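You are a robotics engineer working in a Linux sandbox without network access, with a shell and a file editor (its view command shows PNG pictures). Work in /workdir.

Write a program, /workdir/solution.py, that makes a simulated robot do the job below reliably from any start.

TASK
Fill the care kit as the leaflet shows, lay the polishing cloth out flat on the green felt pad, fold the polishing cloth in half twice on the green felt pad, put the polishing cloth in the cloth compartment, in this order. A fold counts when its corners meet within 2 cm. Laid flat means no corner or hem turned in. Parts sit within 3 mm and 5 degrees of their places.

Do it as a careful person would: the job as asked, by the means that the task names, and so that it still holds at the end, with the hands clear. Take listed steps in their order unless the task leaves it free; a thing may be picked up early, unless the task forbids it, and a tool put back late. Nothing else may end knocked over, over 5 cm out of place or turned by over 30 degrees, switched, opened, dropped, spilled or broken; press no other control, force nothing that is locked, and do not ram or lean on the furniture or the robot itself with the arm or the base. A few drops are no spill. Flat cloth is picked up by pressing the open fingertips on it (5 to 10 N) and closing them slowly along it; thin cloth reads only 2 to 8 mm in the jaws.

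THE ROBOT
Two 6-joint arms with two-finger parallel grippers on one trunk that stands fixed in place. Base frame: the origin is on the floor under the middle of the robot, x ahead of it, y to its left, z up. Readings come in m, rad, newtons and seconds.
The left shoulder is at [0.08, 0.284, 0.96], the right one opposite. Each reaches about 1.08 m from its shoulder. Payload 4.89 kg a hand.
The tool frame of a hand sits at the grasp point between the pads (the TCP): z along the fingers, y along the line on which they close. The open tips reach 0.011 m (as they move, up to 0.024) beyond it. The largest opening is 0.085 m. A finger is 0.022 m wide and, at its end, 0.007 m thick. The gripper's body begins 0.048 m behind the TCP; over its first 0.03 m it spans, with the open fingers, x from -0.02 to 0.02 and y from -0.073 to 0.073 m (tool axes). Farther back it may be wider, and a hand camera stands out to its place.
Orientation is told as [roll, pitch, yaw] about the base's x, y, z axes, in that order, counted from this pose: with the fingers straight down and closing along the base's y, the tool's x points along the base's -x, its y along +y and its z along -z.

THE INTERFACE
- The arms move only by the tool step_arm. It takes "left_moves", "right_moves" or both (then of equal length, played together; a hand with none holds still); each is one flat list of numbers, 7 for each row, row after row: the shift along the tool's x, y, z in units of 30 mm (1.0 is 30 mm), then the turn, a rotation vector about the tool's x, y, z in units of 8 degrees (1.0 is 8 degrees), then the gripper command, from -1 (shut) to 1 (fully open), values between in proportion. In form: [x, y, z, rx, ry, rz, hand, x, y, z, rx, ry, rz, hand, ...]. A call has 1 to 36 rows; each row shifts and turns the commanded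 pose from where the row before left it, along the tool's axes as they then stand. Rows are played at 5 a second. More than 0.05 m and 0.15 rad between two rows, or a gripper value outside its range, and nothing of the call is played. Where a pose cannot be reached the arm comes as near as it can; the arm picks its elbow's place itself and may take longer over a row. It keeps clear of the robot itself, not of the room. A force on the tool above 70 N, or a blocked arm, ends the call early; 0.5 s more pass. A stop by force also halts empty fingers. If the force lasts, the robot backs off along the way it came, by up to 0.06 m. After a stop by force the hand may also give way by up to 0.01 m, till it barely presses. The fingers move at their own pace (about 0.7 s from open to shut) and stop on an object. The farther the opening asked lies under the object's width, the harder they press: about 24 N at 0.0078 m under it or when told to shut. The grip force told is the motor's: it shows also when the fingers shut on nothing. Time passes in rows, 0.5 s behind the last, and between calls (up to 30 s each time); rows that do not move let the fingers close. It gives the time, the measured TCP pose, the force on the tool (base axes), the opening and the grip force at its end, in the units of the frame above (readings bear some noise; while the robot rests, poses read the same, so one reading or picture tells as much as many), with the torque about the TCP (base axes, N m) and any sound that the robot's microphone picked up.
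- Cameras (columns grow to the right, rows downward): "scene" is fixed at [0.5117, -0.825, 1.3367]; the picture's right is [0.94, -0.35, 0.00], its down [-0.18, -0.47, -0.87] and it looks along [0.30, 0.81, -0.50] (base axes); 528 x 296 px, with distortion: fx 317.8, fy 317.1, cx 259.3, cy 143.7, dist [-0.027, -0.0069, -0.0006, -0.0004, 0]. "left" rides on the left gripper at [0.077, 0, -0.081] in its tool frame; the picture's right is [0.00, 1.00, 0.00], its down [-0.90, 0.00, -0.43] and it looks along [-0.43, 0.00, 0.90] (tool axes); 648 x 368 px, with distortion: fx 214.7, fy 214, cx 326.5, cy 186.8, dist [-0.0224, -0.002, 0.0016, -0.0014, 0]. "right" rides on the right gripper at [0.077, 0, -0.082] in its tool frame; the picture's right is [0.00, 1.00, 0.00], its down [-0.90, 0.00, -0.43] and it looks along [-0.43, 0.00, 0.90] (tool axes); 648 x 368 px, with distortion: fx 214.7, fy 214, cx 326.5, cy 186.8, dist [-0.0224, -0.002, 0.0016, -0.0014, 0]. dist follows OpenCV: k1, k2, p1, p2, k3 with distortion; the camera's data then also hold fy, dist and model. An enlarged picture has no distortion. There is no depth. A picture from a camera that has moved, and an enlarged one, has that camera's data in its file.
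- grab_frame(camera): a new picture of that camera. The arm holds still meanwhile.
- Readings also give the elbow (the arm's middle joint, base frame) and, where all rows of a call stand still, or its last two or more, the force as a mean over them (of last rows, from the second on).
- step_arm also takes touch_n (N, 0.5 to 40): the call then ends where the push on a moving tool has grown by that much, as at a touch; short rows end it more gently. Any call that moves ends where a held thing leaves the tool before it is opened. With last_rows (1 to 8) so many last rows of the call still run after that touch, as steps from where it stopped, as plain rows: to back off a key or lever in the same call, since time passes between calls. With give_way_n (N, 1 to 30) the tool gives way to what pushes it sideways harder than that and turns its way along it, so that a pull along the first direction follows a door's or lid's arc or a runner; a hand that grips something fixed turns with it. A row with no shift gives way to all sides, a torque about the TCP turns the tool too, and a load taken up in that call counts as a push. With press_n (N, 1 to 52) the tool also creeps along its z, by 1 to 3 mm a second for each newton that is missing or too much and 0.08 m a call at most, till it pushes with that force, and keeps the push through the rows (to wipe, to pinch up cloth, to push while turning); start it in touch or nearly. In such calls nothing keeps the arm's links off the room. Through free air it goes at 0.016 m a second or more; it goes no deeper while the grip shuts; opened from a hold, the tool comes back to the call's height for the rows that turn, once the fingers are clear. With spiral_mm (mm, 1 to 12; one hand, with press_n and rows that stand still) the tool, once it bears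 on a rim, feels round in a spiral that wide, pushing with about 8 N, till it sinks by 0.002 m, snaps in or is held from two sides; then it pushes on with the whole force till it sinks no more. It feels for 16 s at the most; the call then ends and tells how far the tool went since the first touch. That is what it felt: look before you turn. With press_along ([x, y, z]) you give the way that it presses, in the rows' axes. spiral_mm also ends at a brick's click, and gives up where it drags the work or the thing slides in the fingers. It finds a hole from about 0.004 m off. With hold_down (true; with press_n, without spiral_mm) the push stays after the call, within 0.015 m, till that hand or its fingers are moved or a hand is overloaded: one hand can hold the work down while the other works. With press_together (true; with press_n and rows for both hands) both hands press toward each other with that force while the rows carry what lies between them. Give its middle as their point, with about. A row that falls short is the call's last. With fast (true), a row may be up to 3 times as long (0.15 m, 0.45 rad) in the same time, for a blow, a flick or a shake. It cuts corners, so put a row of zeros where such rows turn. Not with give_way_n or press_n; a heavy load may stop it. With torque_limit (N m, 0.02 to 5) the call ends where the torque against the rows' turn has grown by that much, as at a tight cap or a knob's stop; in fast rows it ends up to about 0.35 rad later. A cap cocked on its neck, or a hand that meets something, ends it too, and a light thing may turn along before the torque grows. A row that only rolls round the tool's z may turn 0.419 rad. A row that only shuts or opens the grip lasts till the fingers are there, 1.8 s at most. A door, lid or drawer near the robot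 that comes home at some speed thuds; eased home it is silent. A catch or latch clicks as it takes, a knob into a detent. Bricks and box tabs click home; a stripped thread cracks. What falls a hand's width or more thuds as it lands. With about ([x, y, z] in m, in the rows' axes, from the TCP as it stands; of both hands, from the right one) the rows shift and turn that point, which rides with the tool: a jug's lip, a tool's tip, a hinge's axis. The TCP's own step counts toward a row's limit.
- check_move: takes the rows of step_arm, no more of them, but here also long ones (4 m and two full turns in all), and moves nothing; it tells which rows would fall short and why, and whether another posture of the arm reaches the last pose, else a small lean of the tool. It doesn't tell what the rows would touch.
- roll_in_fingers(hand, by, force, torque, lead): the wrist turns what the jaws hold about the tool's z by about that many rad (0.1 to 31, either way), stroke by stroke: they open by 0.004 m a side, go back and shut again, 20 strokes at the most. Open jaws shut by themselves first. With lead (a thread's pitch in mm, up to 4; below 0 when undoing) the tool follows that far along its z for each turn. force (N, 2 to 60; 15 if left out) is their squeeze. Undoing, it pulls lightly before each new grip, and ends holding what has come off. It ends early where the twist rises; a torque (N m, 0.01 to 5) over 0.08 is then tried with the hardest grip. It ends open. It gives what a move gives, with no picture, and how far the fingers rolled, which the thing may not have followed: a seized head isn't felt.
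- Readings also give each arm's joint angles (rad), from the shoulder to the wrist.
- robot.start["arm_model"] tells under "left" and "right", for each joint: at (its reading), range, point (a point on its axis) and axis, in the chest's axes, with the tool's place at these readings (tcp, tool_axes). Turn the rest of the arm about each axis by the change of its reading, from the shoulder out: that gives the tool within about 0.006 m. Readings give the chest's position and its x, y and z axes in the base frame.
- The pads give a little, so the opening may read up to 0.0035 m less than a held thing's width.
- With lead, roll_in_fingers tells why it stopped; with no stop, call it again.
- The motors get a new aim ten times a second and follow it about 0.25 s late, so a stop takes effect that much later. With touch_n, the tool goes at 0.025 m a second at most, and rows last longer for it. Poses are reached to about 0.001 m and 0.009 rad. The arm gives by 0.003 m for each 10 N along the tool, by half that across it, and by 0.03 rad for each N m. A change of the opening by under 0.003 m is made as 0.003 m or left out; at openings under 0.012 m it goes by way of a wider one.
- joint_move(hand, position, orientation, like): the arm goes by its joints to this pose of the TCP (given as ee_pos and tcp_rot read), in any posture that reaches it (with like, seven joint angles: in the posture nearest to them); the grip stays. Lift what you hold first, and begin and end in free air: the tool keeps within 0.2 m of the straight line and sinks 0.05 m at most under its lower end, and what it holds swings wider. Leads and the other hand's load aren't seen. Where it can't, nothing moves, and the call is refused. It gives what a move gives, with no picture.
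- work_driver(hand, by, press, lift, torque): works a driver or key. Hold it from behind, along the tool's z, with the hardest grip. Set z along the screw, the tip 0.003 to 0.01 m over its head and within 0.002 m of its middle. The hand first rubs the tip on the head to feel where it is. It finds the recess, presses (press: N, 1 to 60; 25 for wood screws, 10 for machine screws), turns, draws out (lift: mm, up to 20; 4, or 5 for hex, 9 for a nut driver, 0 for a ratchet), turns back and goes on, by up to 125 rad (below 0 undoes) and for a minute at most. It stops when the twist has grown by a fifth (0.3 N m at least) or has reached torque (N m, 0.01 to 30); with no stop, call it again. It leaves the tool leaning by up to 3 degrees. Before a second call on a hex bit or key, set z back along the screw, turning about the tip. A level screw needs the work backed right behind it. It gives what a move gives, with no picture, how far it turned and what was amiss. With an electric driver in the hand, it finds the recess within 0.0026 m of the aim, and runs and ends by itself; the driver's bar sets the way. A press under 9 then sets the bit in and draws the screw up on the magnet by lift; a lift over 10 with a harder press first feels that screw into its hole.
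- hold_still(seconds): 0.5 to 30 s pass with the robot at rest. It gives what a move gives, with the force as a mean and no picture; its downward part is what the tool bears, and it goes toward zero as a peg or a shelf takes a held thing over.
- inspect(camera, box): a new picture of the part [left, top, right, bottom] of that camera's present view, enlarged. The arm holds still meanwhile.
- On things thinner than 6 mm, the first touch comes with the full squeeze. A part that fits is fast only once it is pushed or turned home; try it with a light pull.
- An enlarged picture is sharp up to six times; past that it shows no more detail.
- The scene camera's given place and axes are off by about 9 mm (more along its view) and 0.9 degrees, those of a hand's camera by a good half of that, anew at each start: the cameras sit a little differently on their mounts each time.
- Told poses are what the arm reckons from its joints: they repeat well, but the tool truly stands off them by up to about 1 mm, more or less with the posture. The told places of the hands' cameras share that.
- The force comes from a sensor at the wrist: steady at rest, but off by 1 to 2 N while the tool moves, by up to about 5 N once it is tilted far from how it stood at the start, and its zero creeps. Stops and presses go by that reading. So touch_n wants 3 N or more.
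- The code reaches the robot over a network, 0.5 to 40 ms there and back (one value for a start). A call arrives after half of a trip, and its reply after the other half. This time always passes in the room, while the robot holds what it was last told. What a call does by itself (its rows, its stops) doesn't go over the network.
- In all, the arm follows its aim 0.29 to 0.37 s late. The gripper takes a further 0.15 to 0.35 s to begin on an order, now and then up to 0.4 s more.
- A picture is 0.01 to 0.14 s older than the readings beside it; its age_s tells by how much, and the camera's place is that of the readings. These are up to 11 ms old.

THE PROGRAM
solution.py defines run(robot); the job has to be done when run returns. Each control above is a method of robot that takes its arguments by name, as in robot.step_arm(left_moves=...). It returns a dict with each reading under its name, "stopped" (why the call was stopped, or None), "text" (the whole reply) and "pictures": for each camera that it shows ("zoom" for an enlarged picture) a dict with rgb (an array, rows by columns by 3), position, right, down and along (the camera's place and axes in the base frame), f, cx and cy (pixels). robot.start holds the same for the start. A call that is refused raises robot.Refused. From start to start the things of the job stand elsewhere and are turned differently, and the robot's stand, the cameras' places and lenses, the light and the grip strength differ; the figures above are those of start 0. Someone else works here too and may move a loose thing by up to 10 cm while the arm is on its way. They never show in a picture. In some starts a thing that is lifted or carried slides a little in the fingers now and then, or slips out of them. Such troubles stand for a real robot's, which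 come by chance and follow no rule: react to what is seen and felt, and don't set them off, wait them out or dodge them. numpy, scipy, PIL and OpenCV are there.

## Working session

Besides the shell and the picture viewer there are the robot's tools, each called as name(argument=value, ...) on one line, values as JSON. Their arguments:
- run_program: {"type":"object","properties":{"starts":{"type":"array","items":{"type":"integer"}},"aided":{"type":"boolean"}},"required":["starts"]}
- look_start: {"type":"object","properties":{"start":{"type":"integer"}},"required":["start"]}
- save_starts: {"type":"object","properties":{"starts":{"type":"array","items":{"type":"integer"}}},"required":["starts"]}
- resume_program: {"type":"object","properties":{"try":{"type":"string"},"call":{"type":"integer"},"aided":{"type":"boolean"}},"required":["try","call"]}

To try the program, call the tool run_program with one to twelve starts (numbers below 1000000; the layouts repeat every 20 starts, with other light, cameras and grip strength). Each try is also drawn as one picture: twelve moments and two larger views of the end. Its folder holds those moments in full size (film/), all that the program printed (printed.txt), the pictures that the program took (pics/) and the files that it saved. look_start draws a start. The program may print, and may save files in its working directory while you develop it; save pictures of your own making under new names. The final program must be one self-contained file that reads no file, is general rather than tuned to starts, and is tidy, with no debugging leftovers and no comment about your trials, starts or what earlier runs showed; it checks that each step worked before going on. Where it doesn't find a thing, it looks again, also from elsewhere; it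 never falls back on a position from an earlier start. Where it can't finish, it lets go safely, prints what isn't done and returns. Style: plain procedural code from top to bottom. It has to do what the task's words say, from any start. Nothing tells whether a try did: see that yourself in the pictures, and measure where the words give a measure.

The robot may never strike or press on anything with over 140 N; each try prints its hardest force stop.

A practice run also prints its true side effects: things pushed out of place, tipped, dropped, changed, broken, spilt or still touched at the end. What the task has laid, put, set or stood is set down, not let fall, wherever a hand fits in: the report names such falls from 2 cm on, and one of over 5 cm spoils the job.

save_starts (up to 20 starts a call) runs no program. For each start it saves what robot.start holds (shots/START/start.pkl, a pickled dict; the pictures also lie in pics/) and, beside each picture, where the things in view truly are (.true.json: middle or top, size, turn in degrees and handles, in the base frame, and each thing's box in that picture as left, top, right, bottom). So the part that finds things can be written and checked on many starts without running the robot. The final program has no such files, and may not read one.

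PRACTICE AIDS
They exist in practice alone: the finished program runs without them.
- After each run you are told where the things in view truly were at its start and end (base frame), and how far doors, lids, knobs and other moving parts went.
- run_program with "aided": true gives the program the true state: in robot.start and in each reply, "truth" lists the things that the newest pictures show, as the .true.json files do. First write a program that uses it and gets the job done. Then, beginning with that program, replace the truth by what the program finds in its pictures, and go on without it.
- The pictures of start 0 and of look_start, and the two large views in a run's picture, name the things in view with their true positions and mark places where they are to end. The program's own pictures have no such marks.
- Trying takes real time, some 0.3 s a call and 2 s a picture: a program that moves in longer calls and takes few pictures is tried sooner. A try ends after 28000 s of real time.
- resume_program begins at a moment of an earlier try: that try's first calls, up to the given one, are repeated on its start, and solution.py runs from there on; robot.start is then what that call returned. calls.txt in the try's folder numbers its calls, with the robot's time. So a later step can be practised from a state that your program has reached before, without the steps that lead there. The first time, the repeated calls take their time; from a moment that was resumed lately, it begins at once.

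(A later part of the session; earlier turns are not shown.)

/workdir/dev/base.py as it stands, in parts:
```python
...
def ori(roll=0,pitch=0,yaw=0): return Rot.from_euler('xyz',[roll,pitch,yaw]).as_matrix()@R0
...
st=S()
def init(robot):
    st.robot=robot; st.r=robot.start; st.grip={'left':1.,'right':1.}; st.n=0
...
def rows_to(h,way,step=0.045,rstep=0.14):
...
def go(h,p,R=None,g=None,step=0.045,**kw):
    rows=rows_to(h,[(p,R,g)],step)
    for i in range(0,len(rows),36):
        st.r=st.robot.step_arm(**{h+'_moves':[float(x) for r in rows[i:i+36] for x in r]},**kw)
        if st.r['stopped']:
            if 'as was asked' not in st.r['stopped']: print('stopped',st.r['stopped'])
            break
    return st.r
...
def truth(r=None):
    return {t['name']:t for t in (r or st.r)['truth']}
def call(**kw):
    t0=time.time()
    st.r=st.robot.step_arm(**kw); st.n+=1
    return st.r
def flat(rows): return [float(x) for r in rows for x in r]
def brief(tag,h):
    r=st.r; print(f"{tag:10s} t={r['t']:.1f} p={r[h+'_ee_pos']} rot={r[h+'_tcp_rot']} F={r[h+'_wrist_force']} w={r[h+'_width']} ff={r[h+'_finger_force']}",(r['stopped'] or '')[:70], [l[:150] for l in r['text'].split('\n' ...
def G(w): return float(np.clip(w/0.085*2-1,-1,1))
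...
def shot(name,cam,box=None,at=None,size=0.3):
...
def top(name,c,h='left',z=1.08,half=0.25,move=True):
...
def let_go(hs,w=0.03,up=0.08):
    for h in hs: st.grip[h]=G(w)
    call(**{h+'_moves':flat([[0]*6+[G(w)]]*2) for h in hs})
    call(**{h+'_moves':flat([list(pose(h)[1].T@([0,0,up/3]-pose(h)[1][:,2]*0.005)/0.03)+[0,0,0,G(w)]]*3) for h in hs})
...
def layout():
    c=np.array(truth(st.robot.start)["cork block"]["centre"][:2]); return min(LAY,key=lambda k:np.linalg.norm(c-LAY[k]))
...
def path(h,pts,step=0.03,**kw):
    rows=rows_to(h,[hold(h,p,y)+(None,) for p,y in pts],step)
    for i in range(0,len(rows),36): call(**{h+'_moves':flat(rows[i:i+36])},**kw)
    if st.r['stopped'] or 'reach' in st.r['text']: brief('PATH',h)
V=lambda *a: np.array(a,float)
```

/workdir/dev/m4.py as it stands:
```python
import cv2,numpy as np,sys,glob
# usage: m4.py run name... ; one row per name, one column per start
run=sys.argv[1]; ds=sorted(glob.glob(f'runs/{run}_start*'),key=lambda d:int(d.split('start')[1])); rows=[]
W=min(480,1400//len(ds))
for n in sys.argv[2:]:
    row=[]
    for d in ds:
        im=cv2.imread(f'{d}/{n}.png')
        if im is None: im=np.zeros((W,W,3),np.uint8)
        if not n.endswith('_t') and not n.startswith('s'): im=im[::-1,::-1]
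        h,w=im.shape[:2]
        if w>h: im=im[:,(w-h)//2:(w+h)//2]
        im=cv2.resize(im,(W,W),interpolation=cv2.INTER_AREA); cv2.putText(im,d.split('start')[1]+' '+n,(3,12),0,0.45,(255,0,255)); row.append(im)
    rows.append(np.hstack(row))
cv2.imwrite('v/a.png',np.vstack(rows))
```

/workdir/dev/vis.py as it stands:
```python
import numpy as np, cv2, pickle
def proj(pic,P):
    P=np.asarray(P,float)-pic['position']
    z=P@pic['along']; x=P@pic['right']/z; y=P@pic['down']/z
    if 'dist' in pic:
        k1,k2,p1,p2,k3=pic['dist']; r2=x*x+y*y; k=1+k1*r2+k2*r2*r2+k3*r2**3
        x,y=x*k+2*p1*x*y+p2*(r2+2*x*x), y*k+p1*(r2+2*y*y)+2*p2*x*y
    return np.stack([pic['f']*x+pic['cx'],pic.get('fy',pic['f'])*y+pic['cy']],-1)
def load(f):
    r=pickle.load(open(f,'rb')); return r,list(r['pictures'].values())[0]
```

run_program(starts=[3,4,6,9], aided=true)

```text
start 3: the program ran to its end; ended at 33 s after 15 calls; force stops 0; side effects: none; picture: runs/015_start3/film.png
truly, at the start (base frame, m): cork block middle [0.653, -0.134, 0.755], turned -90.0 degrees; wax tin middle [0.653, -0.056, 0.756], turned 169.0 degrees; wax brush middle [0.694, -0.377, 0.77], turned 8.0 degrees; oil bottle middle [0.668, -0.221, 0.786], turned -110.0 degrees; yellow wax stick middle [0.636, -0.363, 0.771], turned -131.0 degrees; red wax stick middle [0.735, -0.537, 0.771], turned -172.0 degrees; black wax stick middle [0.673, -0.459, 0.771], turned -133.0 degrees; polishing cloth middle [0.787, 0.511, 0.757], its own corners [[0.694, 0.546, 0.741], [0.695, 0.467, 0.749], [0.872, 0.515, 0.741], [0.86, 0.607, 0.743]], 28% lying open; green felt pad top [0.795, 0.165, 0.743], turned -90.0 degrees; cloth compartment top [0.862, -0.15, 0.746], turned -90.0 degrees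; care kit tray middle [0.862, -0.22, 0.757], turned -90.0 degrees
truly, at the end (base frame, m): cork block middle [0.653, -0.134, 0.755], turned -90.0 degrees; wax tin middle [0.653, -0.056, 0.756], turned 169.0 degrees; wax brush middle [0.694, -0.377, 0.77], turned 8.0 degrees; oil bottle middle [0.668, -0.221, 0.786], turned -110.0 degrees; yellow wax stick middle [0.636, -0.363, 0.771], turned -131.0 degrees; red wax stick middle [0.735, -0.537, 0.771], turned -172.0 degrees; black wax stick middle [0.673, -0.459, 0.771], turned -133.0 degrees; polishing cloth middle [0.83, 0.227, 0.745], its own corners [[0.761, 0.319, 0.744], [1.015, 0.218, 0.756], [0.842, 0.05, 0.744], [0.627, 0.218, 0.744]], 74% lying open; green felt pad top [0.795, 0.165, 0.743], turned -90.0 degrees; cloth compartment top [0.862, -0.15, 0.746], turned -90.0 degrees; care kit tray middle [0.862, -0.22, 0.757], turned -90.0 degrees
pinch      t=8.0 p=[0.7012, 0.4702, 0.766] rot=[0.004, 0.0, -1.126] F=[0.0, 1.4, 6.9] w=0.0022 ff=31.5  []
    h0 [[0.555, 0.198, 0.506], [0.565, 0.223, 0.775], [0.553, 0.234, 0.526], [0.607, 0.258, 0.399]] 0.778 0.17
    h1 [[0.577, 0.275, 0.648], [0.745, 0.222, 0.774], [0.585, 0.051, 0.733], [0.541, 0.206, 0.544]] 0.777 0.35
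    t0 [[0.761, 0.319, 0.744], [1.015, 0.218, 0.756], [0.842, 0.05, 0.744], [0.627, 0.218, 0.744]] 0.758 0.74
65.34928226470947

start 4: the program ran to its end; ended at 37 s after 15 calls; force stops 0; side effects: none; picture: runs/015_start4/film.png
truly, at the start (base frame, m): cork block middle [0.689, -0.104, 0.755], turned -93.0 degrees; wax tin middle [0.712, -0.344, 0.756], turned 77.0 degrees; wax brush middle [0.627, -0.329, 0.77], turned -93.0 degrees; oil bottle middle [0.614, -0.265, 0.786], turned -2.0 degrees; yellow wax stick middle [0.714, -0.506, 0.771], turned -4.0 degrees; red wax stick middle [0.717, -0.261, 0.771], turned 30.0 degrees; black wax stick middle [0.898, -0.5, 0.771], turned -16.0 degrees; polishing cloth middle [0.872, 0.438, 0.757], its own corners [[0.802, 0.449, 0.741], [0.786, 0.383, 0.749], [0.955, 0.456, 0.741], [0.882, 0.538, 0.741]], 25% lying open; green felt pad top [0.795, 0.115, 0.743], turned -90.0 degrees; cloth compartment top [0.862, -0.2, 0.746], turned -90.0 degrees; care kit tray middle [0.862, -0.27, 0.757], turned -90.0 degrees
truly, at the end (base frame, m): cork block middle [0.689, -0.104, 0.755], turned -93.0 degrees; wax tin middle [0.712, -0.344, 0.756], turned 77.0 degrees; wax brush middle [0.627, -0.329, 0.77], turned -93.0 degrees; oil bottle middle [0.614, -0.265, 0.786], turned -2.0 degrees; yellow wax stick middle [0.714, -0.506, 0.771], turned -4.0 degrees; red wax stick middle [0.717, -0.261, 0.771], turned 30.0 degrees; black wax stick middle [0.898, -0.5, 0.771], turned -16.0 degrees; polishing cloth middle [0.804, 0.167, 0.747], its own corners [[0.719, 0.198, 0.744], [1.007, 0.169, 0.75], [0.751, 0.201, 0.744], [0.615, 0.148, 0.744]], 53% lying open; green felt pad top [0.795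, 0.115, 0.743], turned -90.0 degrees; cloth compartment top [0.862, -0.2, 0.746], turned -90.0 degrees; care kit tray middle [0.862, -0.27, 0.757], turned -90.0 degrees
pinch      t=12.1 p=[0.7919, 0.3859, 0.7663] rot=[0.005, 0.002, -0.998] F=[2.1, -1.0, 7.4] w=0.008 ff=2.3  []
    h0 [[0.572, 0.172, 0.497], [0.564, 0.173, 0.775], [0.572, 0.161, 0.521], [0.506, 0.152, 0.392]] 0.777 0.17
    h1 [[0.588, 0.184, 0.626], [0.745, 0.172, 0.772], [0.589, 0.212, 0.653], [0.578, 0.138, 0.528]] 0.774 0.23
    t0 [[0.719, 0.198, 0.744], [1.007, 0.169, 0.75], [0.751, 0.201, 0.744], [0.615, 0.148, 0.744]] 0.766 0.53
76.41448020935059

start 6: the program ran to its end; ended at 33 s after 15 calls; force stops 0; side effects: none; picture: runs/015_start6/film.png
truly, at the start (base frame, m): cork block middle [0.671, -0.163, 0.755], turned -71.0 degrees; wax tin middle [0.676, -0.055, 0.756], turned -82.0 degrees; wax brush middle [0.715, -0.524, 0.77], turned -51.0 degrees; oil bottle middle [0.717, -0.283, 0.786], turned 118.0 degrees; yellow wax stick middle [0.636, -0.459, 0.771], turned 116.0 degrees; red wax stick middle [0.653, -0.281, 0.771], turned -88.0 degrees; black wax stick middle [0.652, -0.358, 0.771], turned -99.0 degrees; polishing cloth middle [0.813, 0.548, 0.755], its own corners [[0.731, 0.549, 0.741], [0.729, 0.48, 0.75], [0.919, 0.574, 0.741], [0.802, 0.639, 0.741]], 29% lying open; green felt pad top [0.795, 0.165, 0.743], turned -90.0 degrees; cloth compartment top [0.862, -0.15, 0.746], turned -90.0 degrees; care kit tray middle [0.862, -0.22, 0.757], turned -90.0 degrees
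truly, at the end (base frame, m): cork block middle [0.671, -0.163, 0.755], turned -71.0 degrees; wax tin middle [0.676, -0.055, 0.756], turned -82.0 degrees; wax brush middle [0.715, -0.524, 0.77], turned -51.0 degrees; oil bottle middle [0.717, -0.283, 0.786], turned 118.0 degrees; yellow wax stick middle [0.636, -0.459, 0.771], turned 116.0 degrees; red wax stick middle [0.653, -0.281, 0.771], turned -88.0 degrees; black wax stick middle [0.652, -0.358, 0.771], turned -99.0 degrees; polishing cloth middle [0.816, 0.235, 0.745], its own corners [[0.746, 0.339, 0.744], [0.998, 0.218, 0.755], [0.825, 0.057, 0.744], [0.614, 0.227, 0.743]], 76% lying open; green felt pad top [0.795, 0.165, 0.743], turned -90.0 degrees; cloth compartment top [0.862, -0.15, 0.746], turned -90.0 degrees; care kit tray middle [0.862, -0.22, 0.757], turned -90.0 degrees
pinch      t=7.7 p=[0.7338, 0.4831, 0.7664] rot=[0.003, 0.003, -0.885] F=[-0.3, -0.3, 6.4] w=0.0024 ff=5.4  []
    h0 [[0.551, 0.225, 0.496], [0.563, 0.229, 0.775], [0.558, 0.236, 0.52], [0.622, 0.251, 0.388]] 0.776 0.17
    h1 [[0.586, 0.314, 0.643], [0.745, 0.229, 0.772], [0.541, 0.15, 0.714], [0.571, 0.234, 0.529]] 0.773 0.3
    t0 [[0.746, 0.339, 0.744], [0.998, 0.218, 0.755], [0.825, 0.057, 0.744], [0.614, 0.227, 0.743]] 0.763 0.76
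68.55122303962708

start 9: the program ran to its end; ended at 33 s after 15 calls; force stops 0; side effects: none; picture: runs/015_start9/film.png
truly, at the start (base frame, m): cork block middle [0.683, -0.308, 0.755], turned -81.0 degrees; wax tin middle [0.653, -0.19, 0.756], turned -100.0 degrees; wax brush middle [0.663, -0.402, 0.77], turned 107.0 degrees; oil bottle middle [0.723, -0.177, 0.786], turned -174.0 degrees; yellow wax stick middle [0.704, -0.62, 0.771], turned 46.0 degrees; red wax stick middle [0.72, -0.23, 0.771], turned -95.0 degrees; black wax stick middle [0.698, -0.546, 0.771], turned -170.0 degrees; polishing cloth middle [0.758, 0.36, 0.756], its own corners [[0.654, 0.396, 0.743], [0.664, 0.324, 0.751], [0.854, 0.337, 0.741], [0.802, 0.465, 0.741]], 30% lying open; green felt pad top [0.795, 0.065, 0.743], turned -90.0 degrees; cloth compartment top [0.862, -0.25, 0.746], turned -90.0 degrees; care kit tray middle [0.862, -0.32, 0.757], turned -90.0 degrees
truly, at the end (base frame, m): cork block middle [0.683, -0.308, 0.755], turned -81.0 degrees; wax tin middle [0.653, -0.19, 0.756], turned -100.0 degrees; wax brush middle [0.663, -0.402, 0.77], turned 107.0 degrees; oil bottle middle [0.723, -0.177, 0.786], turned -174.0 degrees; yellow wax stick middle [0.704, -0.62, 0.771], turned 46.0 degrees; red wax stick middle [0.72, -0.23, 0.771], turned -95.0 degrees; black wax stick middle [0.698, -0.546, 0.771], turned -170.0 degrees; polishing cloth middle [0.814, 0.118, 0.747], its own corners [[0.75, 0.218, 0.744], [1.009, 0.107, 0.758], [0.797, 0.263, 0.741], [0.636, 0.023, 0.744]], 53% lying open; green felt pad top [0.795, 0.065, 0.743], turned -90.0 degrees; cloth compartment top [0.862, -0.25, 0.746], turned -90.0 degrees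; care kit tray middle [0.862, -0.32, 0.757], turned -90.0 degrees
pinch      t=8.2 p=[0.6702, 0.327, 0.7662] rot=[0.005, -0.003, -1.204] F=[0.6, -0.5, 6.2] w=0.0032 ff=6.0  []
    h0 [[0.556, 0.091, 0.503], [0.564, 0.122, 0.778], [0.555, 0.121, 0.516], [0.582, 0.047, 0.398]] 0.778 0.16
    h1 [[0.569, 0.201, 0.646], [0.745, 0.123, 0.775], [0.599, 0.244, 0.684], [0.55, 0.03, 0.545]] 0.775 0.24
    t0 [[0.75, 0.218, 0.744], [1.009, 0.107, 0.758], [0.797, 0.263, 0.741], [0.636, 0.023, 0.744]] 0.765 0.53
65.3120391368866
```

```bash
cd /workdir; python3 dev/m4.py 015 h0 h1 t0_t
```

```text
(no output)
```

View /workdir/v/a.png

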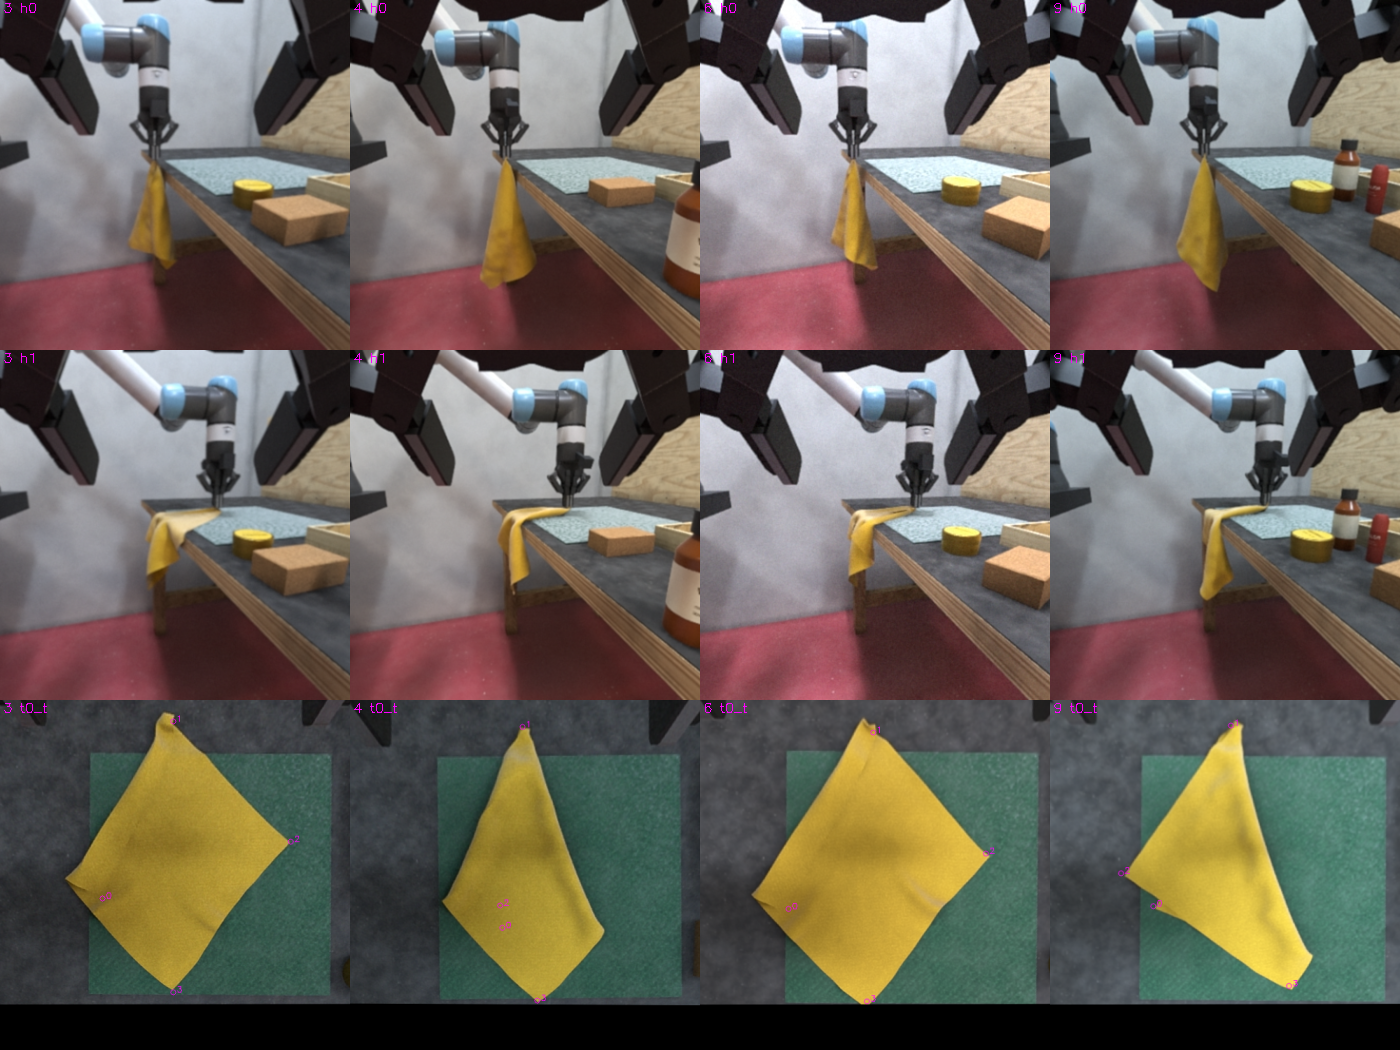

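```bash
cd /workdir; python3 - <<'E'
import pickle,cv2,numpy as np,sys
sys.path.insert(0,'dev')
from vis import *
ims=[]
for run,s in [('015',3),('015',6),('015',9),('015',4),('014',3),('014',6),('014',9),('014',4)]:
    r,p=load(f'runs/{run}_start{s}/t0.pkl')
    t=[t for t in r['truth'] if 'polishing' in t['name']][0]
    u=proj(p,t['own_corners'][1]).astype(int); im=cv2.copyMakeBorder(p['rgb'],60,60,60,60,0)
    ims.append(cv2.resize(im[u[1]+60-40:u[1]+60+40,u[0]+60-40:u[0]+60+40][::-1,::-1],(340,340),interpolation=cv2.INTER_CUBIC))
cv2.imwrite('v/a.png',np.vstack([np.hstack(ims[:4]),np.hstack(ims[4:])])[...,::-1])
E
```

```text
(no output)
```

View /workdir/v/a.png

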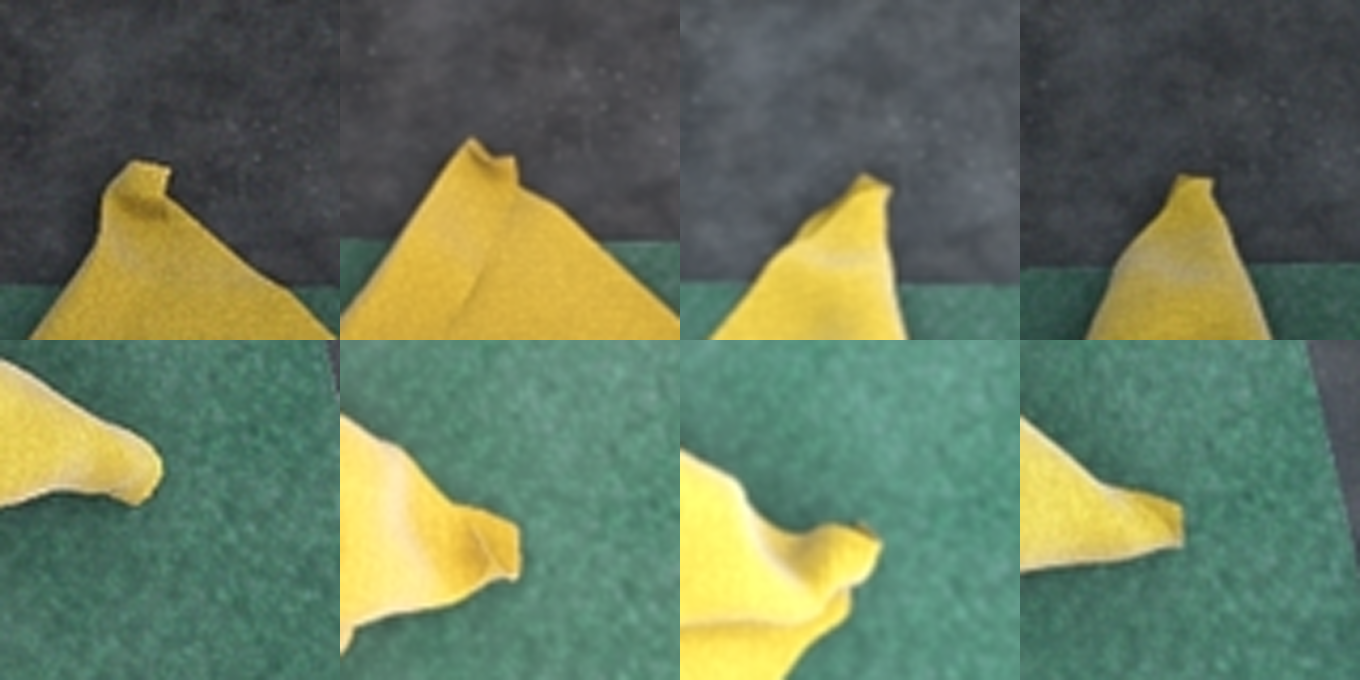

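```bash
cd /workdir
cat >> dev/base.py <<'E'
def aim(h,at,dist,yaw,elev):
    a=V(np.cos(elev)*np.cos(yaw),np.cos(elev)*np.sin(yaw),-np.sin(elev)); R=ori(0,-(np.pi/2-elev)+0.443-0.25,yaw)
    return np.array(at)-a*dist-R@[0.077,0,-0.081],R
E
cat > dev/e13.py <<'E'
def run(robot):
    init(robot); t0=time.time()
    T=truth(); c=np.array(T['polishing cloth']['own_corners']); m=np.array(T['polishing cloth']['centre']); P=np.array(T['green felt pad']['top'])
    d=(m-c[1])[:2]; d/=np.linalg.norm(d); yaw=np.arctan2(d[1],d[0]); at=c[1]+[*(d*0.03),0]
    for i,(y,e) in enumerate([(yaw,1.5),(yaw,0.8),(yaw+0.9,0.8),(yaw-1.0,0.8)]):
        p,R=aim('left',at,0.22,y,e); print(p); p[2]=max(p[2],0.84)
        go('left',p,R); shot(f'c{i}','left',at=at,size=0.13)
E
cat dev/base.py dev/e13.py > solution.py
```

```text
(no output)
```

run_program(starts=[3,6], aided=true)

```text
start 3: the program ran to its end; ended at 10 s after 8 calls; force stops 0; side effects: none; picture: runs/016_start3/film.png
truly, at the start (base frame, m): cork block middle [0.653, -0.134, 0.755], turned -90.0 degrees; wax tin middle [0.653, -0.056, 0.756], turned 169.0 degrees; wax brush middle [0.694, -0.377, 0.77], turned 8.0 degrees; oil bottle middle [0.668, -0.221, 0.786], turned -110.0 degrees; yellow wax stick middle [0.636, -0.363, 0.771], turned -131.0 degrees; red wax stick middle [0.735, -0.537, 0.771], turned -172.0 degrees; black wax stick middle [0.673, -0.459, 0.771], turned -133.0 degrees; polishing cloth middle [0.787, 0.511, 0.757], its own corners [[0.694, 0.546, 0.741], [0.695, 0.467, 0.749], [0.872, 0.515, 0.741], [0.86, 0.607, 0.743]], 28% lying open; green felt pad top [0.795, 0.165, 0.743], turned -90.0 degrees; cloth compartment top [0.862, -0.15, 0.746], turned -90.0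 degrees; care kit tray middle [0.862, -0.22, 0.757], turned -90.0 degrees
truly, at the end (base frame, m): cork block middle [0.653, -0.134, 0.755], turned -90.0 degrees; wax tin middle [0.653, -0.056, 0.756], turned 169.0 degrees; wax brush middle [0.694, -0.377, 0.77], turned 8.0 degrees; oil bottle middle [0.668, -0.221, 0.786], turned -110.0 degrees; yellow wax stick middle [0.636, -0.363, 0.771], turned -131.0 degrees; red wax stick middle [0.735, -0.537, 0.771], turned -172.0 degrees; black wax stick middle [0.673, -0.459, 0.771], turned -133.0 degrees; polishing cloth middle [0.787, 0.511, 0.757], its own corners [[0.694, 0.546, 0.741], [0.695, 0.467, 0.749], [0.872, 0.515, 0.741], [0.86, 0.607, 0.743]], 28% lying open; green felt pad top [0.795, 0.165, 0.743], turned -90.0 degrees; cloth compartment top [0.862, -0.15, 0.746], turned -90.0 degrees; care kit tray middle [0.862, -0.22, 0.757], turned -90.0 degrees
[0.76806358 0.50194345 0.87866668]
    c0 [[0.694, 0.546, 0.741], [0.695, 0.467, 0.749], [0.872, 0.515, 0.741], [0.86, 0.607, 0.743]] 0.805 0.28
[0.68188794 0.46072901 0.88102302]
    c1 [[0.694, 0.546, 0.741], [0.695, 0.467, 0.749], [0.872, 0.515, 0.741], [0.86, 0.607, 0.743]] 0.805 0.28
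[0.71214152 0.43652863 0.88102302]
    c2 [[0.694, 0.546, 0.741], [0.695, 0.467, 0.749], [0.872, 0.515, 0.741], [0.86, 0.607, 0.743]] 0.805 0.28
[0.68418822 0.50336896 0.88102302]
    c3 [[0.694, 0.546, 0.741], [0.695, 0.467, 0.749], [0.872, 0.515, 0.741], [0.86, 0.607, 0.743]] 0.805 0.28

start 6: the program ran to its end; ended at 10 s after 8 calls; force stops 0; side effects: none; picture: runs/016_start6/film.png
truly, at the start (base frame, m): cork block middle [0.671, -0.163, 0.755], turned -71.0 degrees; wax tin middle [0.676, -0.055, 0.756], turned -82.0 degrees; wax brush middle [0.715, -0.524, 0.77], turned -51.0 degrees; oil bottle middle [0.717, -0.283, 0.786], turned 118.0 degrees; yellow wax stick middle [0.636, -0.459, 0.771], turned 116.0 degrees; red wax stick middle [0.653, -0.281, 0.771], turned -88.0 degrees; black wax stick middle [0.652, -0.358, 0.771], turned -99.0 degrees; polishing cloth middle [0.813, 0.548, 0.755], its own corners [[0.731, 0.549, 0.741], [0.729, 0.48, 0.75], [0.919, 0.574, 0.741], [0.802, 0.639, 0.741]], 29% lying open; green felt pad top [0.795, 0.165, 0.743], turned -90.0 degrees; cloth compartment top [0.862, -0.15, 0.746], turned -90.0 degrees; care kit tray middle [0.862, -0.22, 0.757], turned -90.0 degrees
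truly, at the end (base frame, m): cork block middle [0.671, -0.163, 0.755], turned -71.0 degrees; wax tin middle [0.676, -0.055, 0.756], turned -82.0 degrees; wax brush middle [0.715, -0.524, 0.77], turned -51.0 degrees; oil bottle middle [0.717, -0.283, 0.786], turned 118.0 degrees; yellow wax stick middle [0.636, -0.459, 0.771], turned 116.0 degrees; red wax stick middle [0.653, -0.281, 0.771], turned -88.0 degrees; black wax stick middle [0.652, -0.358, 0.771], turned -99.0 degrees; polishing cloth middle [0.813, 0.548, 0.755], its own corners [[0.731, 0.549, 0.741], [0.729, 0.48, 0.75], [0.919, 0.574, 0.741], [0.802, 0.639, 0.741]], 29% lying open; green felt pad top [0.795, 0.165, 0.743], turned -90.0 degrees; cloth compartment top [0.862, -0.15, 0.746], turned -90.0 degrees; care kit tray middle [0.862, -0.22, 0.757], turned -90.0 degrees
[0.79194883 0.53095858 0.87966668]
    c0 [[0.731, 0.549, 0.741], [0.729, 0.48, 0.75], [0.919, 0.574, 0.741], [0.802, 0.639, 0.741]] 0.788 0.29
[0.71770314 0.47085492 0.88202302]
    c1 [[0.731, 0.549, 0.741], [0.729, 0.48, 0.75], [0.919, 0.574, 0.741], [0.802, 0.639, 0.741]] 0.788 0.29
[0.75275043 0.45434356 0.88202302]
    c2 [[0.731, 0.549, 0.741], [0.729, 0.48, 0.75], [0.919, 0.574, 0.741], [0.802, 0.639, 0.741]] 0.788 0.29
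[0.71003633 0.51286297 0.88202302]
    c3 [[0.731, 0.549, 0.741], [0.729, 0.48, 0.75], [0.919, 0.574, 0.741], [0.802, 0.639, 0.741]] 0.788 0.29
```

```bash
cd /workdir; python3 - <<'E'
import cv2,numpy as np
rows=[]
for s in (3,6):
    row=[]
    for i in range(4):
        im=cv2.imread(f'runs/016_start{s}/c{i}.png')[::-1,::-1]; row.append(im[:,138:510])
    rows.append(np.hstack(row))
cv2.imwrite('v/a.png',np.vstack(rows))
E
python3 -c "import mujoco; print(mujoco.__version__)"
```

```text
3.10.0
```

View /workdir/v/a.png

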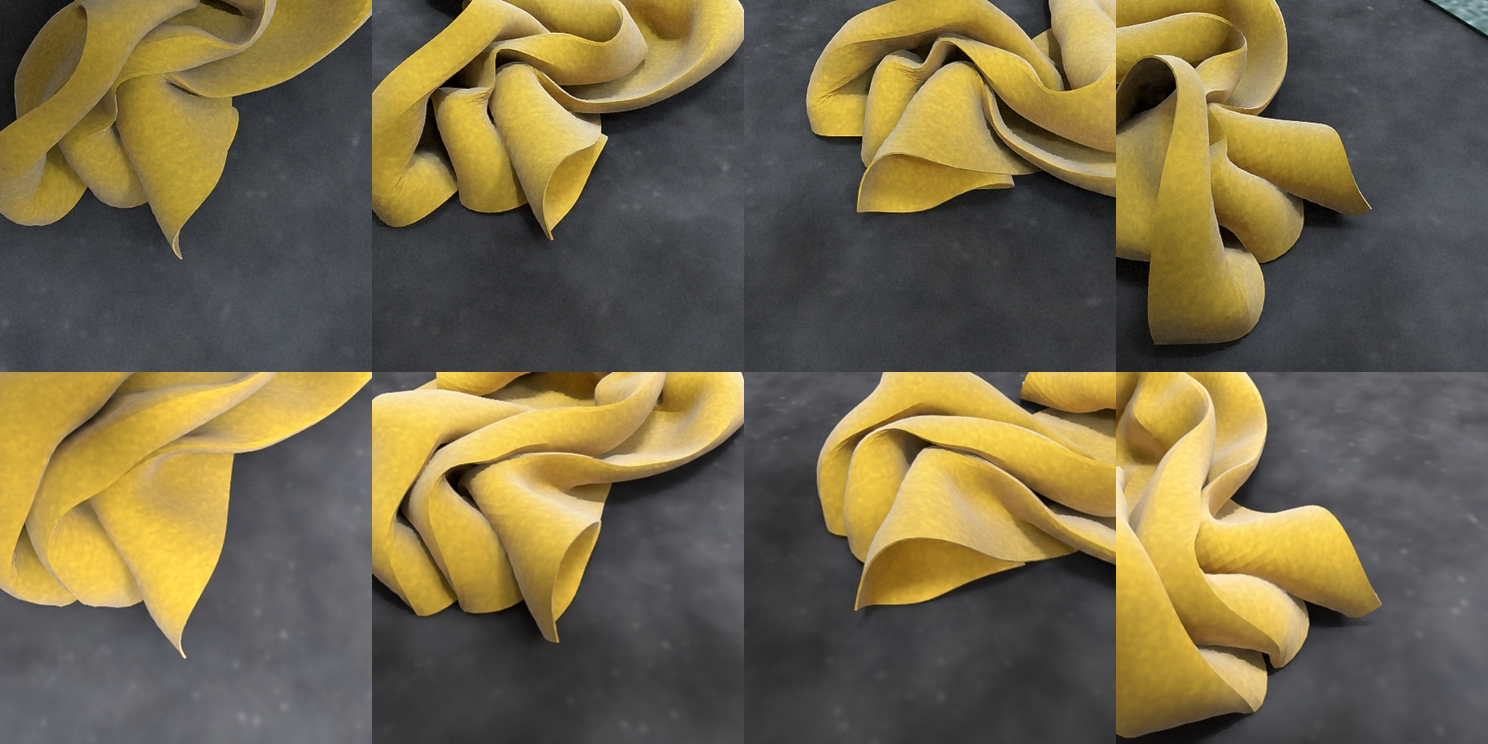

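```bash
cd /workdir; cat >> dev/base.py <<'E'
FLIP=np.diag([-1.,-1.,1.])
def rotz(a): return Rot.from_rotvec([0,0,a]).as_matrix()
def tpath(h,pts,step=0.03,**kw):
    rows=rows_to(h,[(np.array(p)-0.023*R[:,2],R,None) for p,R in pts],step)
    for i in range(0,len(rows),36): call(**{h+'_moves':flat(rows[i:i+36])},**kw)
    if (st.r['stopped'] and 'as was asked' not in st.r['stopped']) or 'reach' in st.r['text']: brief('PATH',h)
def grip(h,w,n=2):
    call(**{h+'_moves':flat([[0]*6+[G(w)]]*n)}); st.grip[h]=G(w)
E
cat > dev/e14.py <<'E'
def run(robot):
    init(robot); t0=time.time()
    T=truth(); c=np.array(T['polishing cloth']['own_corners']); m=np.array(T['polishing cloth']['centre']); P=np.array(T['green felt pad']['top'])
    mode={3:0,4:1,6:2,9:3}[layout()]
    d=(m-c[1])[:2]; d/=np.linalg.norm(d); yaw=np.arctan2(d[1],d[0])+0.1; th=np.radians(50)
    def O(yaw,th): return ori(0,-th,yaw)@FLIP
    R=O(yaw,th); depth=[0.010,0.016][mode%2]
    p=V(*c[1][:2],0.74+0.011*np.sin(th)+0.002)+depth*u(yaw)
    st.grip['left']=G(0.028)
    tpath('left',[(V(p[0]-0.08,p[1],0.95),ori(0,0,yaw+1.5)),(p-0.08*R[:,2],R),(p-0.04*u(yaw)+[0,0,0.005],R)]); 
    tpath('left',[(p,R)],step=0.01); shot('p0','left',[276,170,376,270])
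    grip('left',0.0); brief('grip','left'); shot('p1','left',[276,170,376,270])
    ex=P[0]-0.2; Y=P[1]+0.06; R2=O(-np.pi/2,[-0.6,0.0][mode//2])
    tpath('left',[(p+[0.03,0,0.1],O(yaw,0.5)),(V(ex+0.1,Y+0.15,1.12),O(0,0)),(V(ex-0.12,Y,1.12),R2),(V(ex-0.12,Y,0.85),R2),(V(ex-0.03,Y,0.77),R2)])
    go('right',[ex-0.2,Y-0.4,0.90],ori(0,-0.9,1.1))
    shot('h0','right',at=[ex-0.03,Y,0.62],size=0.5)
    tpath('left',[(V(ex+0.26,Y,0.765),R2)],step=0.02)
    shot('h1','right',at=[ex+0.05,Y,0.68],size=0.5)
    tpath('left',[(V(ex+0.42,Y,0.765),R2),(V(ex+0.43,Y,0.755),R2)],step=0.02)
    let_go(['left'])
    top('t0',P+[0.03,0.05,0]); print(time.time()-t0)
E
cat dev/base.py dev/e14.py > solution.py
```

```text
(no output)
```

run_program(starts=[3,4,6,9], aided=true)

```text
start 3: the program ran to its end; ended at 25 s after 16 calls; force stops 0; side effects: none; picture: runs/017_start3/film.png
truly, at the start (base frame, m): cork block middle [0.653, -0.134, 0.755], turned -90.0 degrees; wax tin middle [0.653, -0.056, 0.756], turned 169.0 degrees; wax brush middle [0.694, -0.377, 0.77], turned 8.0 degrees; oil bottle middle [0.668, -0.221, 0.786], turned -110.0 degrees; yellow wax stick middle [0.636, -0.363, 0.771], turned -131.0 degrees; red wax stick middle [0.735, -0.537, 0.771], turned -172.0 degrees; black wax stick middle [0.673, -0.459, 0.771], turned -133.0 degrees; polishing cloth middle [0.787, 0.511, 0.757], its own corners [[0.694, 0.546, 0.741], [0.695, 0.467, 0.749], [0.872, 0.515, 0.741], [0.86, 0.607, 0.743]], 28% lying open; green felt pad top [0.795, 0.165, 0.743], turned -90.0 degrees; cloth compartment top [0.862, -0.15, 0.746], turned -90.0 degrees; care kit tray middle [0.862, -0.22, 0.757], turned -90.0 degrees
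truly, at the end (base frame, m): cork block middle [0.653, -0.134, 0.755], turned -90.0 degrees; wax tin middle [0.653, -0.056, 0.756], turned 169.0 degrees; wax brush middle [0.694, -0.377, 0.77], turned 8.0 degrees; oil bottle middle [0.668, -0.221, 0.786], turned -110.0 degrees; yellow wax stick middle [0.636, -0.363, 0.771], turned -131.0 degrees; red wax stick middle [0.735, -0.537, 0.771], turned -172.0 degrees; black wax stick middle [0.673, -0.459, 0.771], turned -133.0 degrees; polishing cloth middle [0.787, 0.511, 0.757], its own corners [[0.694, 0.546, 0.741], [0.695, 0.467, 0.749], [0.872, 0.515, 0.741], [0.86, 0.607, 0.743]], 28% lying open; green felt pad top [0.795, 0.165, 0.743], turned -90.0 degrees; cloth compartment top [0.862, -0.15, 0.746], turned -90.0 degrees
PATH       t=5.8 p=[0.6327, 0.4409, 0.8468] rot=[-0.164, 0.719, -3.021] F=[-0.1, 0.1, 0.7] w=0.0281 ff=0.1  ['left hand out of reach, approached as far as the arm can: row 26 (row 26: joint 6 at its end (1 is at the shoulder); short by 0.007 m and 0.087 rad)']
PATH       t=6.7 p=[0.6344, 0.4432, 0.8444] rot=[-0.155, 0.726, -3.014] F=[-0.3, -0.2, 1.0] w=0.0281 ff=0.1  ['left hand out of reach, approached as far as the arm can: row 1 (row 1: joint 6 at its end (1 is at the shoulder); short by 0.006 m and 0.035 rad)']
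    p0 [[0.694, 0.546, 0.741], [0.695, 0.467, 0.749], [0.872, 0.515, 0.741], [0.86, 0.607, 0.743]] 0.805 0.28
grip       t=8.4 p=[0.6344, 0.4433, 0.8442] rot=[-0.155, 0.726, -3.014] F=[-0.1, -0.2, 0.8] w=0.0 ff=29.6  []
    p1 [[0.694, 0.546, 0.741], [0.695, 0.467, 0.749], [0.872, 0.515, 0.741], [0.86, 0.607, 0.743]] 0.805 0.28
    h0 [[0.694, 0.546, 0.741], [0.695, 0.467, 0.749], [0.872, 0.515, 0.741], [0.86, 0.607, 0.743]] 0.805 0.28
    h1 [[0.694, 0.546, 0.741], [0.695, 0.467, 0.749], [0.872, 0.515, 0.741], [0.86, 0.607, 0.743]] 0.805 0.28
PATH       t=19.7 p=[0.9191, 0.2118, 0.7841] rot=[-0.004, -0.597, 1.57] F=[-1.2, 0.1, 0.3] w=0.0 ff=30.6  ['left hand out of reach, approached as far as the arm can: row 4 (row 4: joint 3 at its end (1 is at the shoulder); short by 0.007 m and 0.0 rad)']
    t0 [[0.694, 0.546, 0.741], [0.695, 0.467, 0.749], [0.872, 0.515, 0.741], [0.86, 0.607, 0.743]] 0.805 0.28
28.555190086364746

start 4: the program ran to its end; ended at 24 s after 16 calls; force stops 0; side effects: none; picture: runs/017_start4/film.png
truly, at the start (base frame, m): cork block middle [0.689, -0.104, 0.755], turned -93.0 degrees; wax tin middle [0.712, -0.344, 0.756], turned 77.0 degrees; wax brush middle [0.627, -0.329, 0.77], turned -93.0 degrees; oil bottle middle [0.614, -0.265, 0.786], turned -2.0 degrees; yellow wax stick middle [0.714, -0.506, 0.771], turned -4.0 degrees; red wax stick middle [0.717, -0.261, 0.771], turned 30.0 degrees; black wax stick middle [0.898, -0.5, 0.771], turned -16.0 degrees; polishing cloth middle [0.872, 0.438, 0.757], its own corners [[0.802, 0.449, 0.741], [0.786, 0.383, 0.749], [0.955, 0.456, 0.741], [0.882, 0.538, 0.741]], 25% lying open; green felt pad top [0.795, 0.115, 0.743], turned -90.0 degrees; cloth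 compartment top [0.862, -0.2, 0.746], turned -90.0 degrees; care kit tray middle [0.862, -0.27, 0.757], turned -90.0 degrees
truly, at the end (base frame, m): cork block middle [0.689, -0.104, 0.755], turned -93.0 degrees; wax tin middle [0.712, -0.344, 0.756], turned 77.0 degrees; wax brush middle [0.627, -0.329, 0.77], turned -93.0 degrees; oil bottle middle [0.614, -0.265, 0.786], turned -2.0 degrees; yellow wax stick middle [0.714, -0.506, 0.771], turned -4.0 degrees; red wax stick middle [0.717, -0.261, 0.771], turned 30.0 degrees; black wax stick middle [0.898, -0.5, 0.771], turned -16.0 degrees; polishing cloth middle [0.872, 0.438, 0.757], its own corners [[0.802, 0.449, 0.741], [0.786, 0.383, 0.749], [0.955, 0.456, 0.741], [0.882, 0.538, 0.741]], 25% lying open; green felt pad top [0.795, 0.115, 0.743], turned -90.0 degrees; cloth compartment top [0.862, -0.2, 0.746], turned -90.0 degrees
PATH       t=5.7 p=[0.7306, 0.3626, 0.8731] rot=[-0.209, 0.564, 3.107] F=[-1.2, -0.8, 0.4] w=0.0276 ff=0.0  ['left hand out of reach, approached as far as the arm can: row 25 (row 25: joint 6 at its end (1 is at the shoulder); short by 0.009 m and 0.105 rad)']
PATH       t=6.5 p=[0.7306, 0.3653, 0.8708] rot=[-0.21, 0.57, 3.107] F=[-1.6, -0.9, 0.4] w=0.0276 ff=0.1  ['left hand out of reach, approached as far as the arm can: row 1 (row 1: joint 6 at its end (1 is at the shoulder); short by 0.007 m and 0.052 rad)']
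    p0 [[0.802, 0.449, 0.741], [0.786, 0.383, 0.749], [0.955, 0.456, 0.741], [0.882, 0.538, 0.741]] 0.803 0.25
grip       t=7.9 p=[0.7305, 0.3653, 0.8709] rot=[-0.21, 0.57, 3.107] F=[-1.4, -1.0, 0.1] w=0.0 ff=19.1  []
    p1 [[0.802, 0.449, 0.741], [0.786, 0.383, 0.749], [0.955, 0.456, 0.741], [0.882, 0.538, 0.741]] 0.803 0.25
    h0 [[0.802, 0.449, 0.741], [0.786, 0.383, 0.749], [0.955, 0.456, 0.741], [0.882, 0.538, 0.741]] 0.803 0.25
    h1 [[0.802, 0.449, 0.741], [0.786, 0.383, 0.749], [0.955, 0.456, 0.741], [0.882, 0.538, 0.741]] 0.803 0.25
PATH       t=18.5 p=[0.8951, 0.1625, 0.783] rot=[-0.004, -0.6, 1.574] F=[1.6, 1.5, -0.4] w=0.0 ff=18.7  ['left hand out of reach, approached as far as the arm can: row 3 (row 3: joint 3 at its end (1 is at the shoulder); short by 0.02 m and 0.0 rad)']
    t0 [[0.802, 0.449, 0.741], [0.786, 0.383, 0.749], [0.955, 0.456, 0.741], [0.882, 0.538, 0.741]] 0.803 0.25
26.113953828811646

start 6: the program ran to its end; ended at 27 s after 16 calls; force stops 0; side effects: none; picture: runs/017_start6/film.png
truly, at the start (base frame, m): cork block middle [0.671, -0.163, 0.755], turned -71.0 degrees; wax tin middle [0.676, -0.055, 0.756], turned -82.0 degrees; wax brush middle [0.715, -0.524, 0.77], turned -51.0 degrees; oil bottle middle [0.717, -0.283, 0.786], turned 118.0 degrees; yellow wax stick middle [0.636, -0.459, 0.771], turned 116.0 degrees; red wax stick middle [0.653, -0.281, 0.771], turned -88.0 degrees; black wax stick middle [0.652, -0.358, 0.771], turned -99.0 degrees; polishing cloth middle [0.813, 0.548, 0.755], its own corners [[0.731, 0.549, 0.741], [0.729, 0.48, 0.75], [0.919, 0.574, 0.741], [0.802, 0.639, 0.741]], 29% lying open; green felt pad top [0.795, 0.165, 0.743], turned -90.0 degrees; cloth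 compartment top [0.862, -0.15, 0.746], turned -90.0 degrees; care kit tray middle [0.862, -0.22, 0.757], turned -90.0 degrees
truly, at the end (base frame, m): cork block middle [0.671, -0.163, 0.755], turned -71.0 degrees; wax tin middle [0.676, -0.055, 0.756], turned -82.0 degrees; wax brush middle [0.715, -0.524, 0.77], turned -51.0 degrees; oil bottle middle [0.717, -0.283, 0.786], turned 118.0 degrees; yellow wax stick middle [0.636, -0.459, 0.771], turned 116.0 degrees; red wax stick middle [0.653, -0.281, 0.771], turned -88.0 degrees; black wax stick middle [0.652, -0.358, 0.771], turned -99.0 degrees; polishing cloth middle [0.815, 0.536, 0.754], its own corners [[0.697, 0.487, 0.761], [0.748, 0.454, 0.75], [0.919, 0.574, 0.741], [0.791, 0.626, 0.741]], 30% lying open; green felt pad top [0.795, 0.165, 0.743], turned -90.0 degrees; cloth compartment top [0.862, -0.15, 0.746], turned -90.0 degrees
PATH       t=5.9 p=[0.6712, 0.4515, 0.8695] rot=[-0.207, 0.583, -3.028] F=[-0.4, -1.1, 0.4] w=0.0285 ff=0.1  ['left hand out of reach, approached as far as the arm can: row 26 (row 26: joint 6 at its end (1 is at the shoulder); short by 0.005 m and 0.052 rad)']
PATH       t=6.8 p=[0.6718, 0.4531, 0.8675] rot=[-0.204, 0.59, -3.025] F=[-0.3, -0.8, 0.4] w=0.0285 ff=0.1  ['left hand out of reach, approached as far as the arm can: row 1 (row 1: joint 6 at its end (1 is at the shoulder); short by 0.007 m and 0.052 rad)']
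    p0 [[0.731, 0.549, 0.741], [0.729, 0.48, 0.75], [0.919, 0.574, 0.741], [0.802, 0.639, 0.741]] 0.788 0.29
grip       t=8.5 p=[0.6718, 0.4531, 0.8676] rot=[-0.204, 0.59, -3.025] F=[-0.5, -0.8, 0.1] w=0.0 ff=19.6  []
    p1 [[0.731, 0.549, 0.741], [0.729, 0.48, 0.75], [0.919, 0.574, 0.741], [0.802, 0.639, 0.741]] 0.788 0.29
    h0 [[0.731, 0.549, 0.741], [0.729, 0.48, 0.75], [0.919, 0.574, 0.741], [0.802, 0.639, 0.741]] 0.788 0.29
    h1 [[0.697, 0.487, 0.761], [0.748, 0.454, 0.75], [0.919, 0.574, 0.741], [0.791, 0.626, 0.741]] 0.789 0.3
PATH       t=20.7 p=[0.9639, 0.2257, 0.7881] rot=[-0.003, 0.003, 1.574] F=[-0.9, 0.0, 0.7] w=0.0 ff=19.5  ['left hand out of reach, approached as far as the arm can: row 7 (row 7: joint 3 at its end (1 is at the shoulder); short by 0.017 m and 0.0 rad)']
    t0 [[0.697, 0.487, 0.761], [0.748, 0.454, 0.75], [0.919, 0.574, 0.741], [0.791, 0.626, 0.741]] 0.789 0.3
34.06573247909546

start 9: the program ran to its end; ended at 26 s after 16 calls; force stops 0; side effects: none; picture: runs/017_start9/film.png
truly, at the start (base frame, m): cork block middle [0.683, -0.308, 0.755], turned -81.0 degrees; wax tin middle [0.653, -0.19, 0.756], turned -100.0 degrees; wax brush middle [0.663, -0.402, 0.77], turned 107.0 degrees; oil bottle middle [0.723, -0.177, 0.786], turned -174.0 degrees; yellow wax stick middle [0.704, -0.62, 0.771], turned 46.0 degrees; red wax stick middle [0.72, -0.23, 0.771], turned -95.0 degrees; black wax stick middle [0.698, -0.546, 0.771], turned -170.0 degrees; polishing cloth middle [0.758, 0.36, 0.756], its own corners [[0.654, 0.396, 0.743], [0.664, 0.324, 0.751], [0.854, 0.337, 0.741], [0.802, 0.465, 0.741]], 30% lying open; green felt pad top [0.795, 0.065, 0.743], turned -90.0 degrees; cloth compartment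 top [0.862, -0.25, 0.746], turned -90.0 degrees; care kit tray middle [0.862, -0.32, 0.757], turned -90.0 degrees
truly, at the end (base frame, m): cork block middle [0.683, -0.308, 0.755], turned -81.0 degrees; wax tin middle [0.653, -0.19, 0.756], turned -100.0 degrees; wax brush middle [0.663, -0.402, 0.77], turned 107.0 degrees; oil bottle middle [0.723, -0.177, 0.786], turned -174.0 degrees; yellow wax stick middle [0.704, -0.62, 0.771], turned 46.0 degrees; red wax stick middle [0.72, -0.23, 0.771], turned -95.0 degrees; black wax stick middle [0.698, -0.546, 0.771], turned -170.0 degrees; polishing cloth middle [0.758, 0.36, 0.756], its own corners [[0.638, 0.352, 0.761], [0.663, 0.324, 0.751], [0.854, 0.337, 0.741], [0.802, 0.465, 0.741]], 30% lying open; green felt pad top [0.795, 0.065, 0.743], turned -90.0 degrees; cloth compartment top [0.862, -0.25, 0.746], turned -90.0 degrees
PATH       t=5.7 p=[0.6049, 0.3067, 0.8621] rot=[-0.196, 0.626, 3.018] F=[-0.2, 1.5, -1.0] w=0.0276 ff=0.0  ['left hand out of reach, approached as far as the arm can: row 25 (row 25: joint 6 at its end (1 is at the shoulder); short by 0.01 m and 0.122 rad)']
PATH       t=6.6 p=[0.6061, 0.3082, 0.8601] rot=[-0.195, 0.633, 3.025] F=[-0.4, 1.0, -0.5] w=0.0276 ff=0.0  ['left hand out of reach, approached as far as the arm can: row 1 (row 1: joint 6 at its end (1 is at the shoulder); short by 0.007 m and 0.035 rad)']
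    p0 [[0.654, 0.396, 0.743], [0.664, 0.324, 0.751], [0.854, 0.337, 0.741], [0.802, 0.465, 0.741]] 0.793 0.3
grip       t=8.3 p=[0.6059, 0.3081, 0.8601] rot=[-0.195, 0.632, 3.025] F=[-0.6, 1.1, -0.7] w=0.0 ff=27.0  []
    p1 [[0.654, 0.396, 0.743], [0.664, 0.324, 0.751], [0.854, 0.337, 0.741], [0.802, 0.465, 0.741]] 0.793 0.3
    h0 [[0.654, 0.396, 0.743], [0.664, 0.324, 0.751], [0.854, 0.337, 0.741], [0.802, 0.465, 0.741]] 0.793 0.3
    h1 [[0.638, 0.352, 0.761], [0.663, 0.324, 0.751], [0.854, 0.337, 0.741], [0.802, 0.465, 0.741]] 0.79 0.3
PATH       t=19.7 p=[0.936, 0.1258, 0.7873] rot=[-0.002, 0.004, 1.572] F=[-0.3, 0.1, -0.1] w=0.0 ff=27.4  ['left hand out of reach, approached as far as the arm can: row 5 (row 5: joint 3 at its end (1 is at the shoulder); short by 0.008 m and 0.0 rad)']
    t0 [[0.638, 0.352, 0.761], [0.663, 0.324, 0.751], [0.854, 0.337, 0.741], [0.802, 0.465, 0.741]] 0.79 0.3
31.226844549179077
```

```bash
cd /workdir; python3 dev/m4.py 017 p0 p1 h0 t0_t
```

```text
(no output)
```

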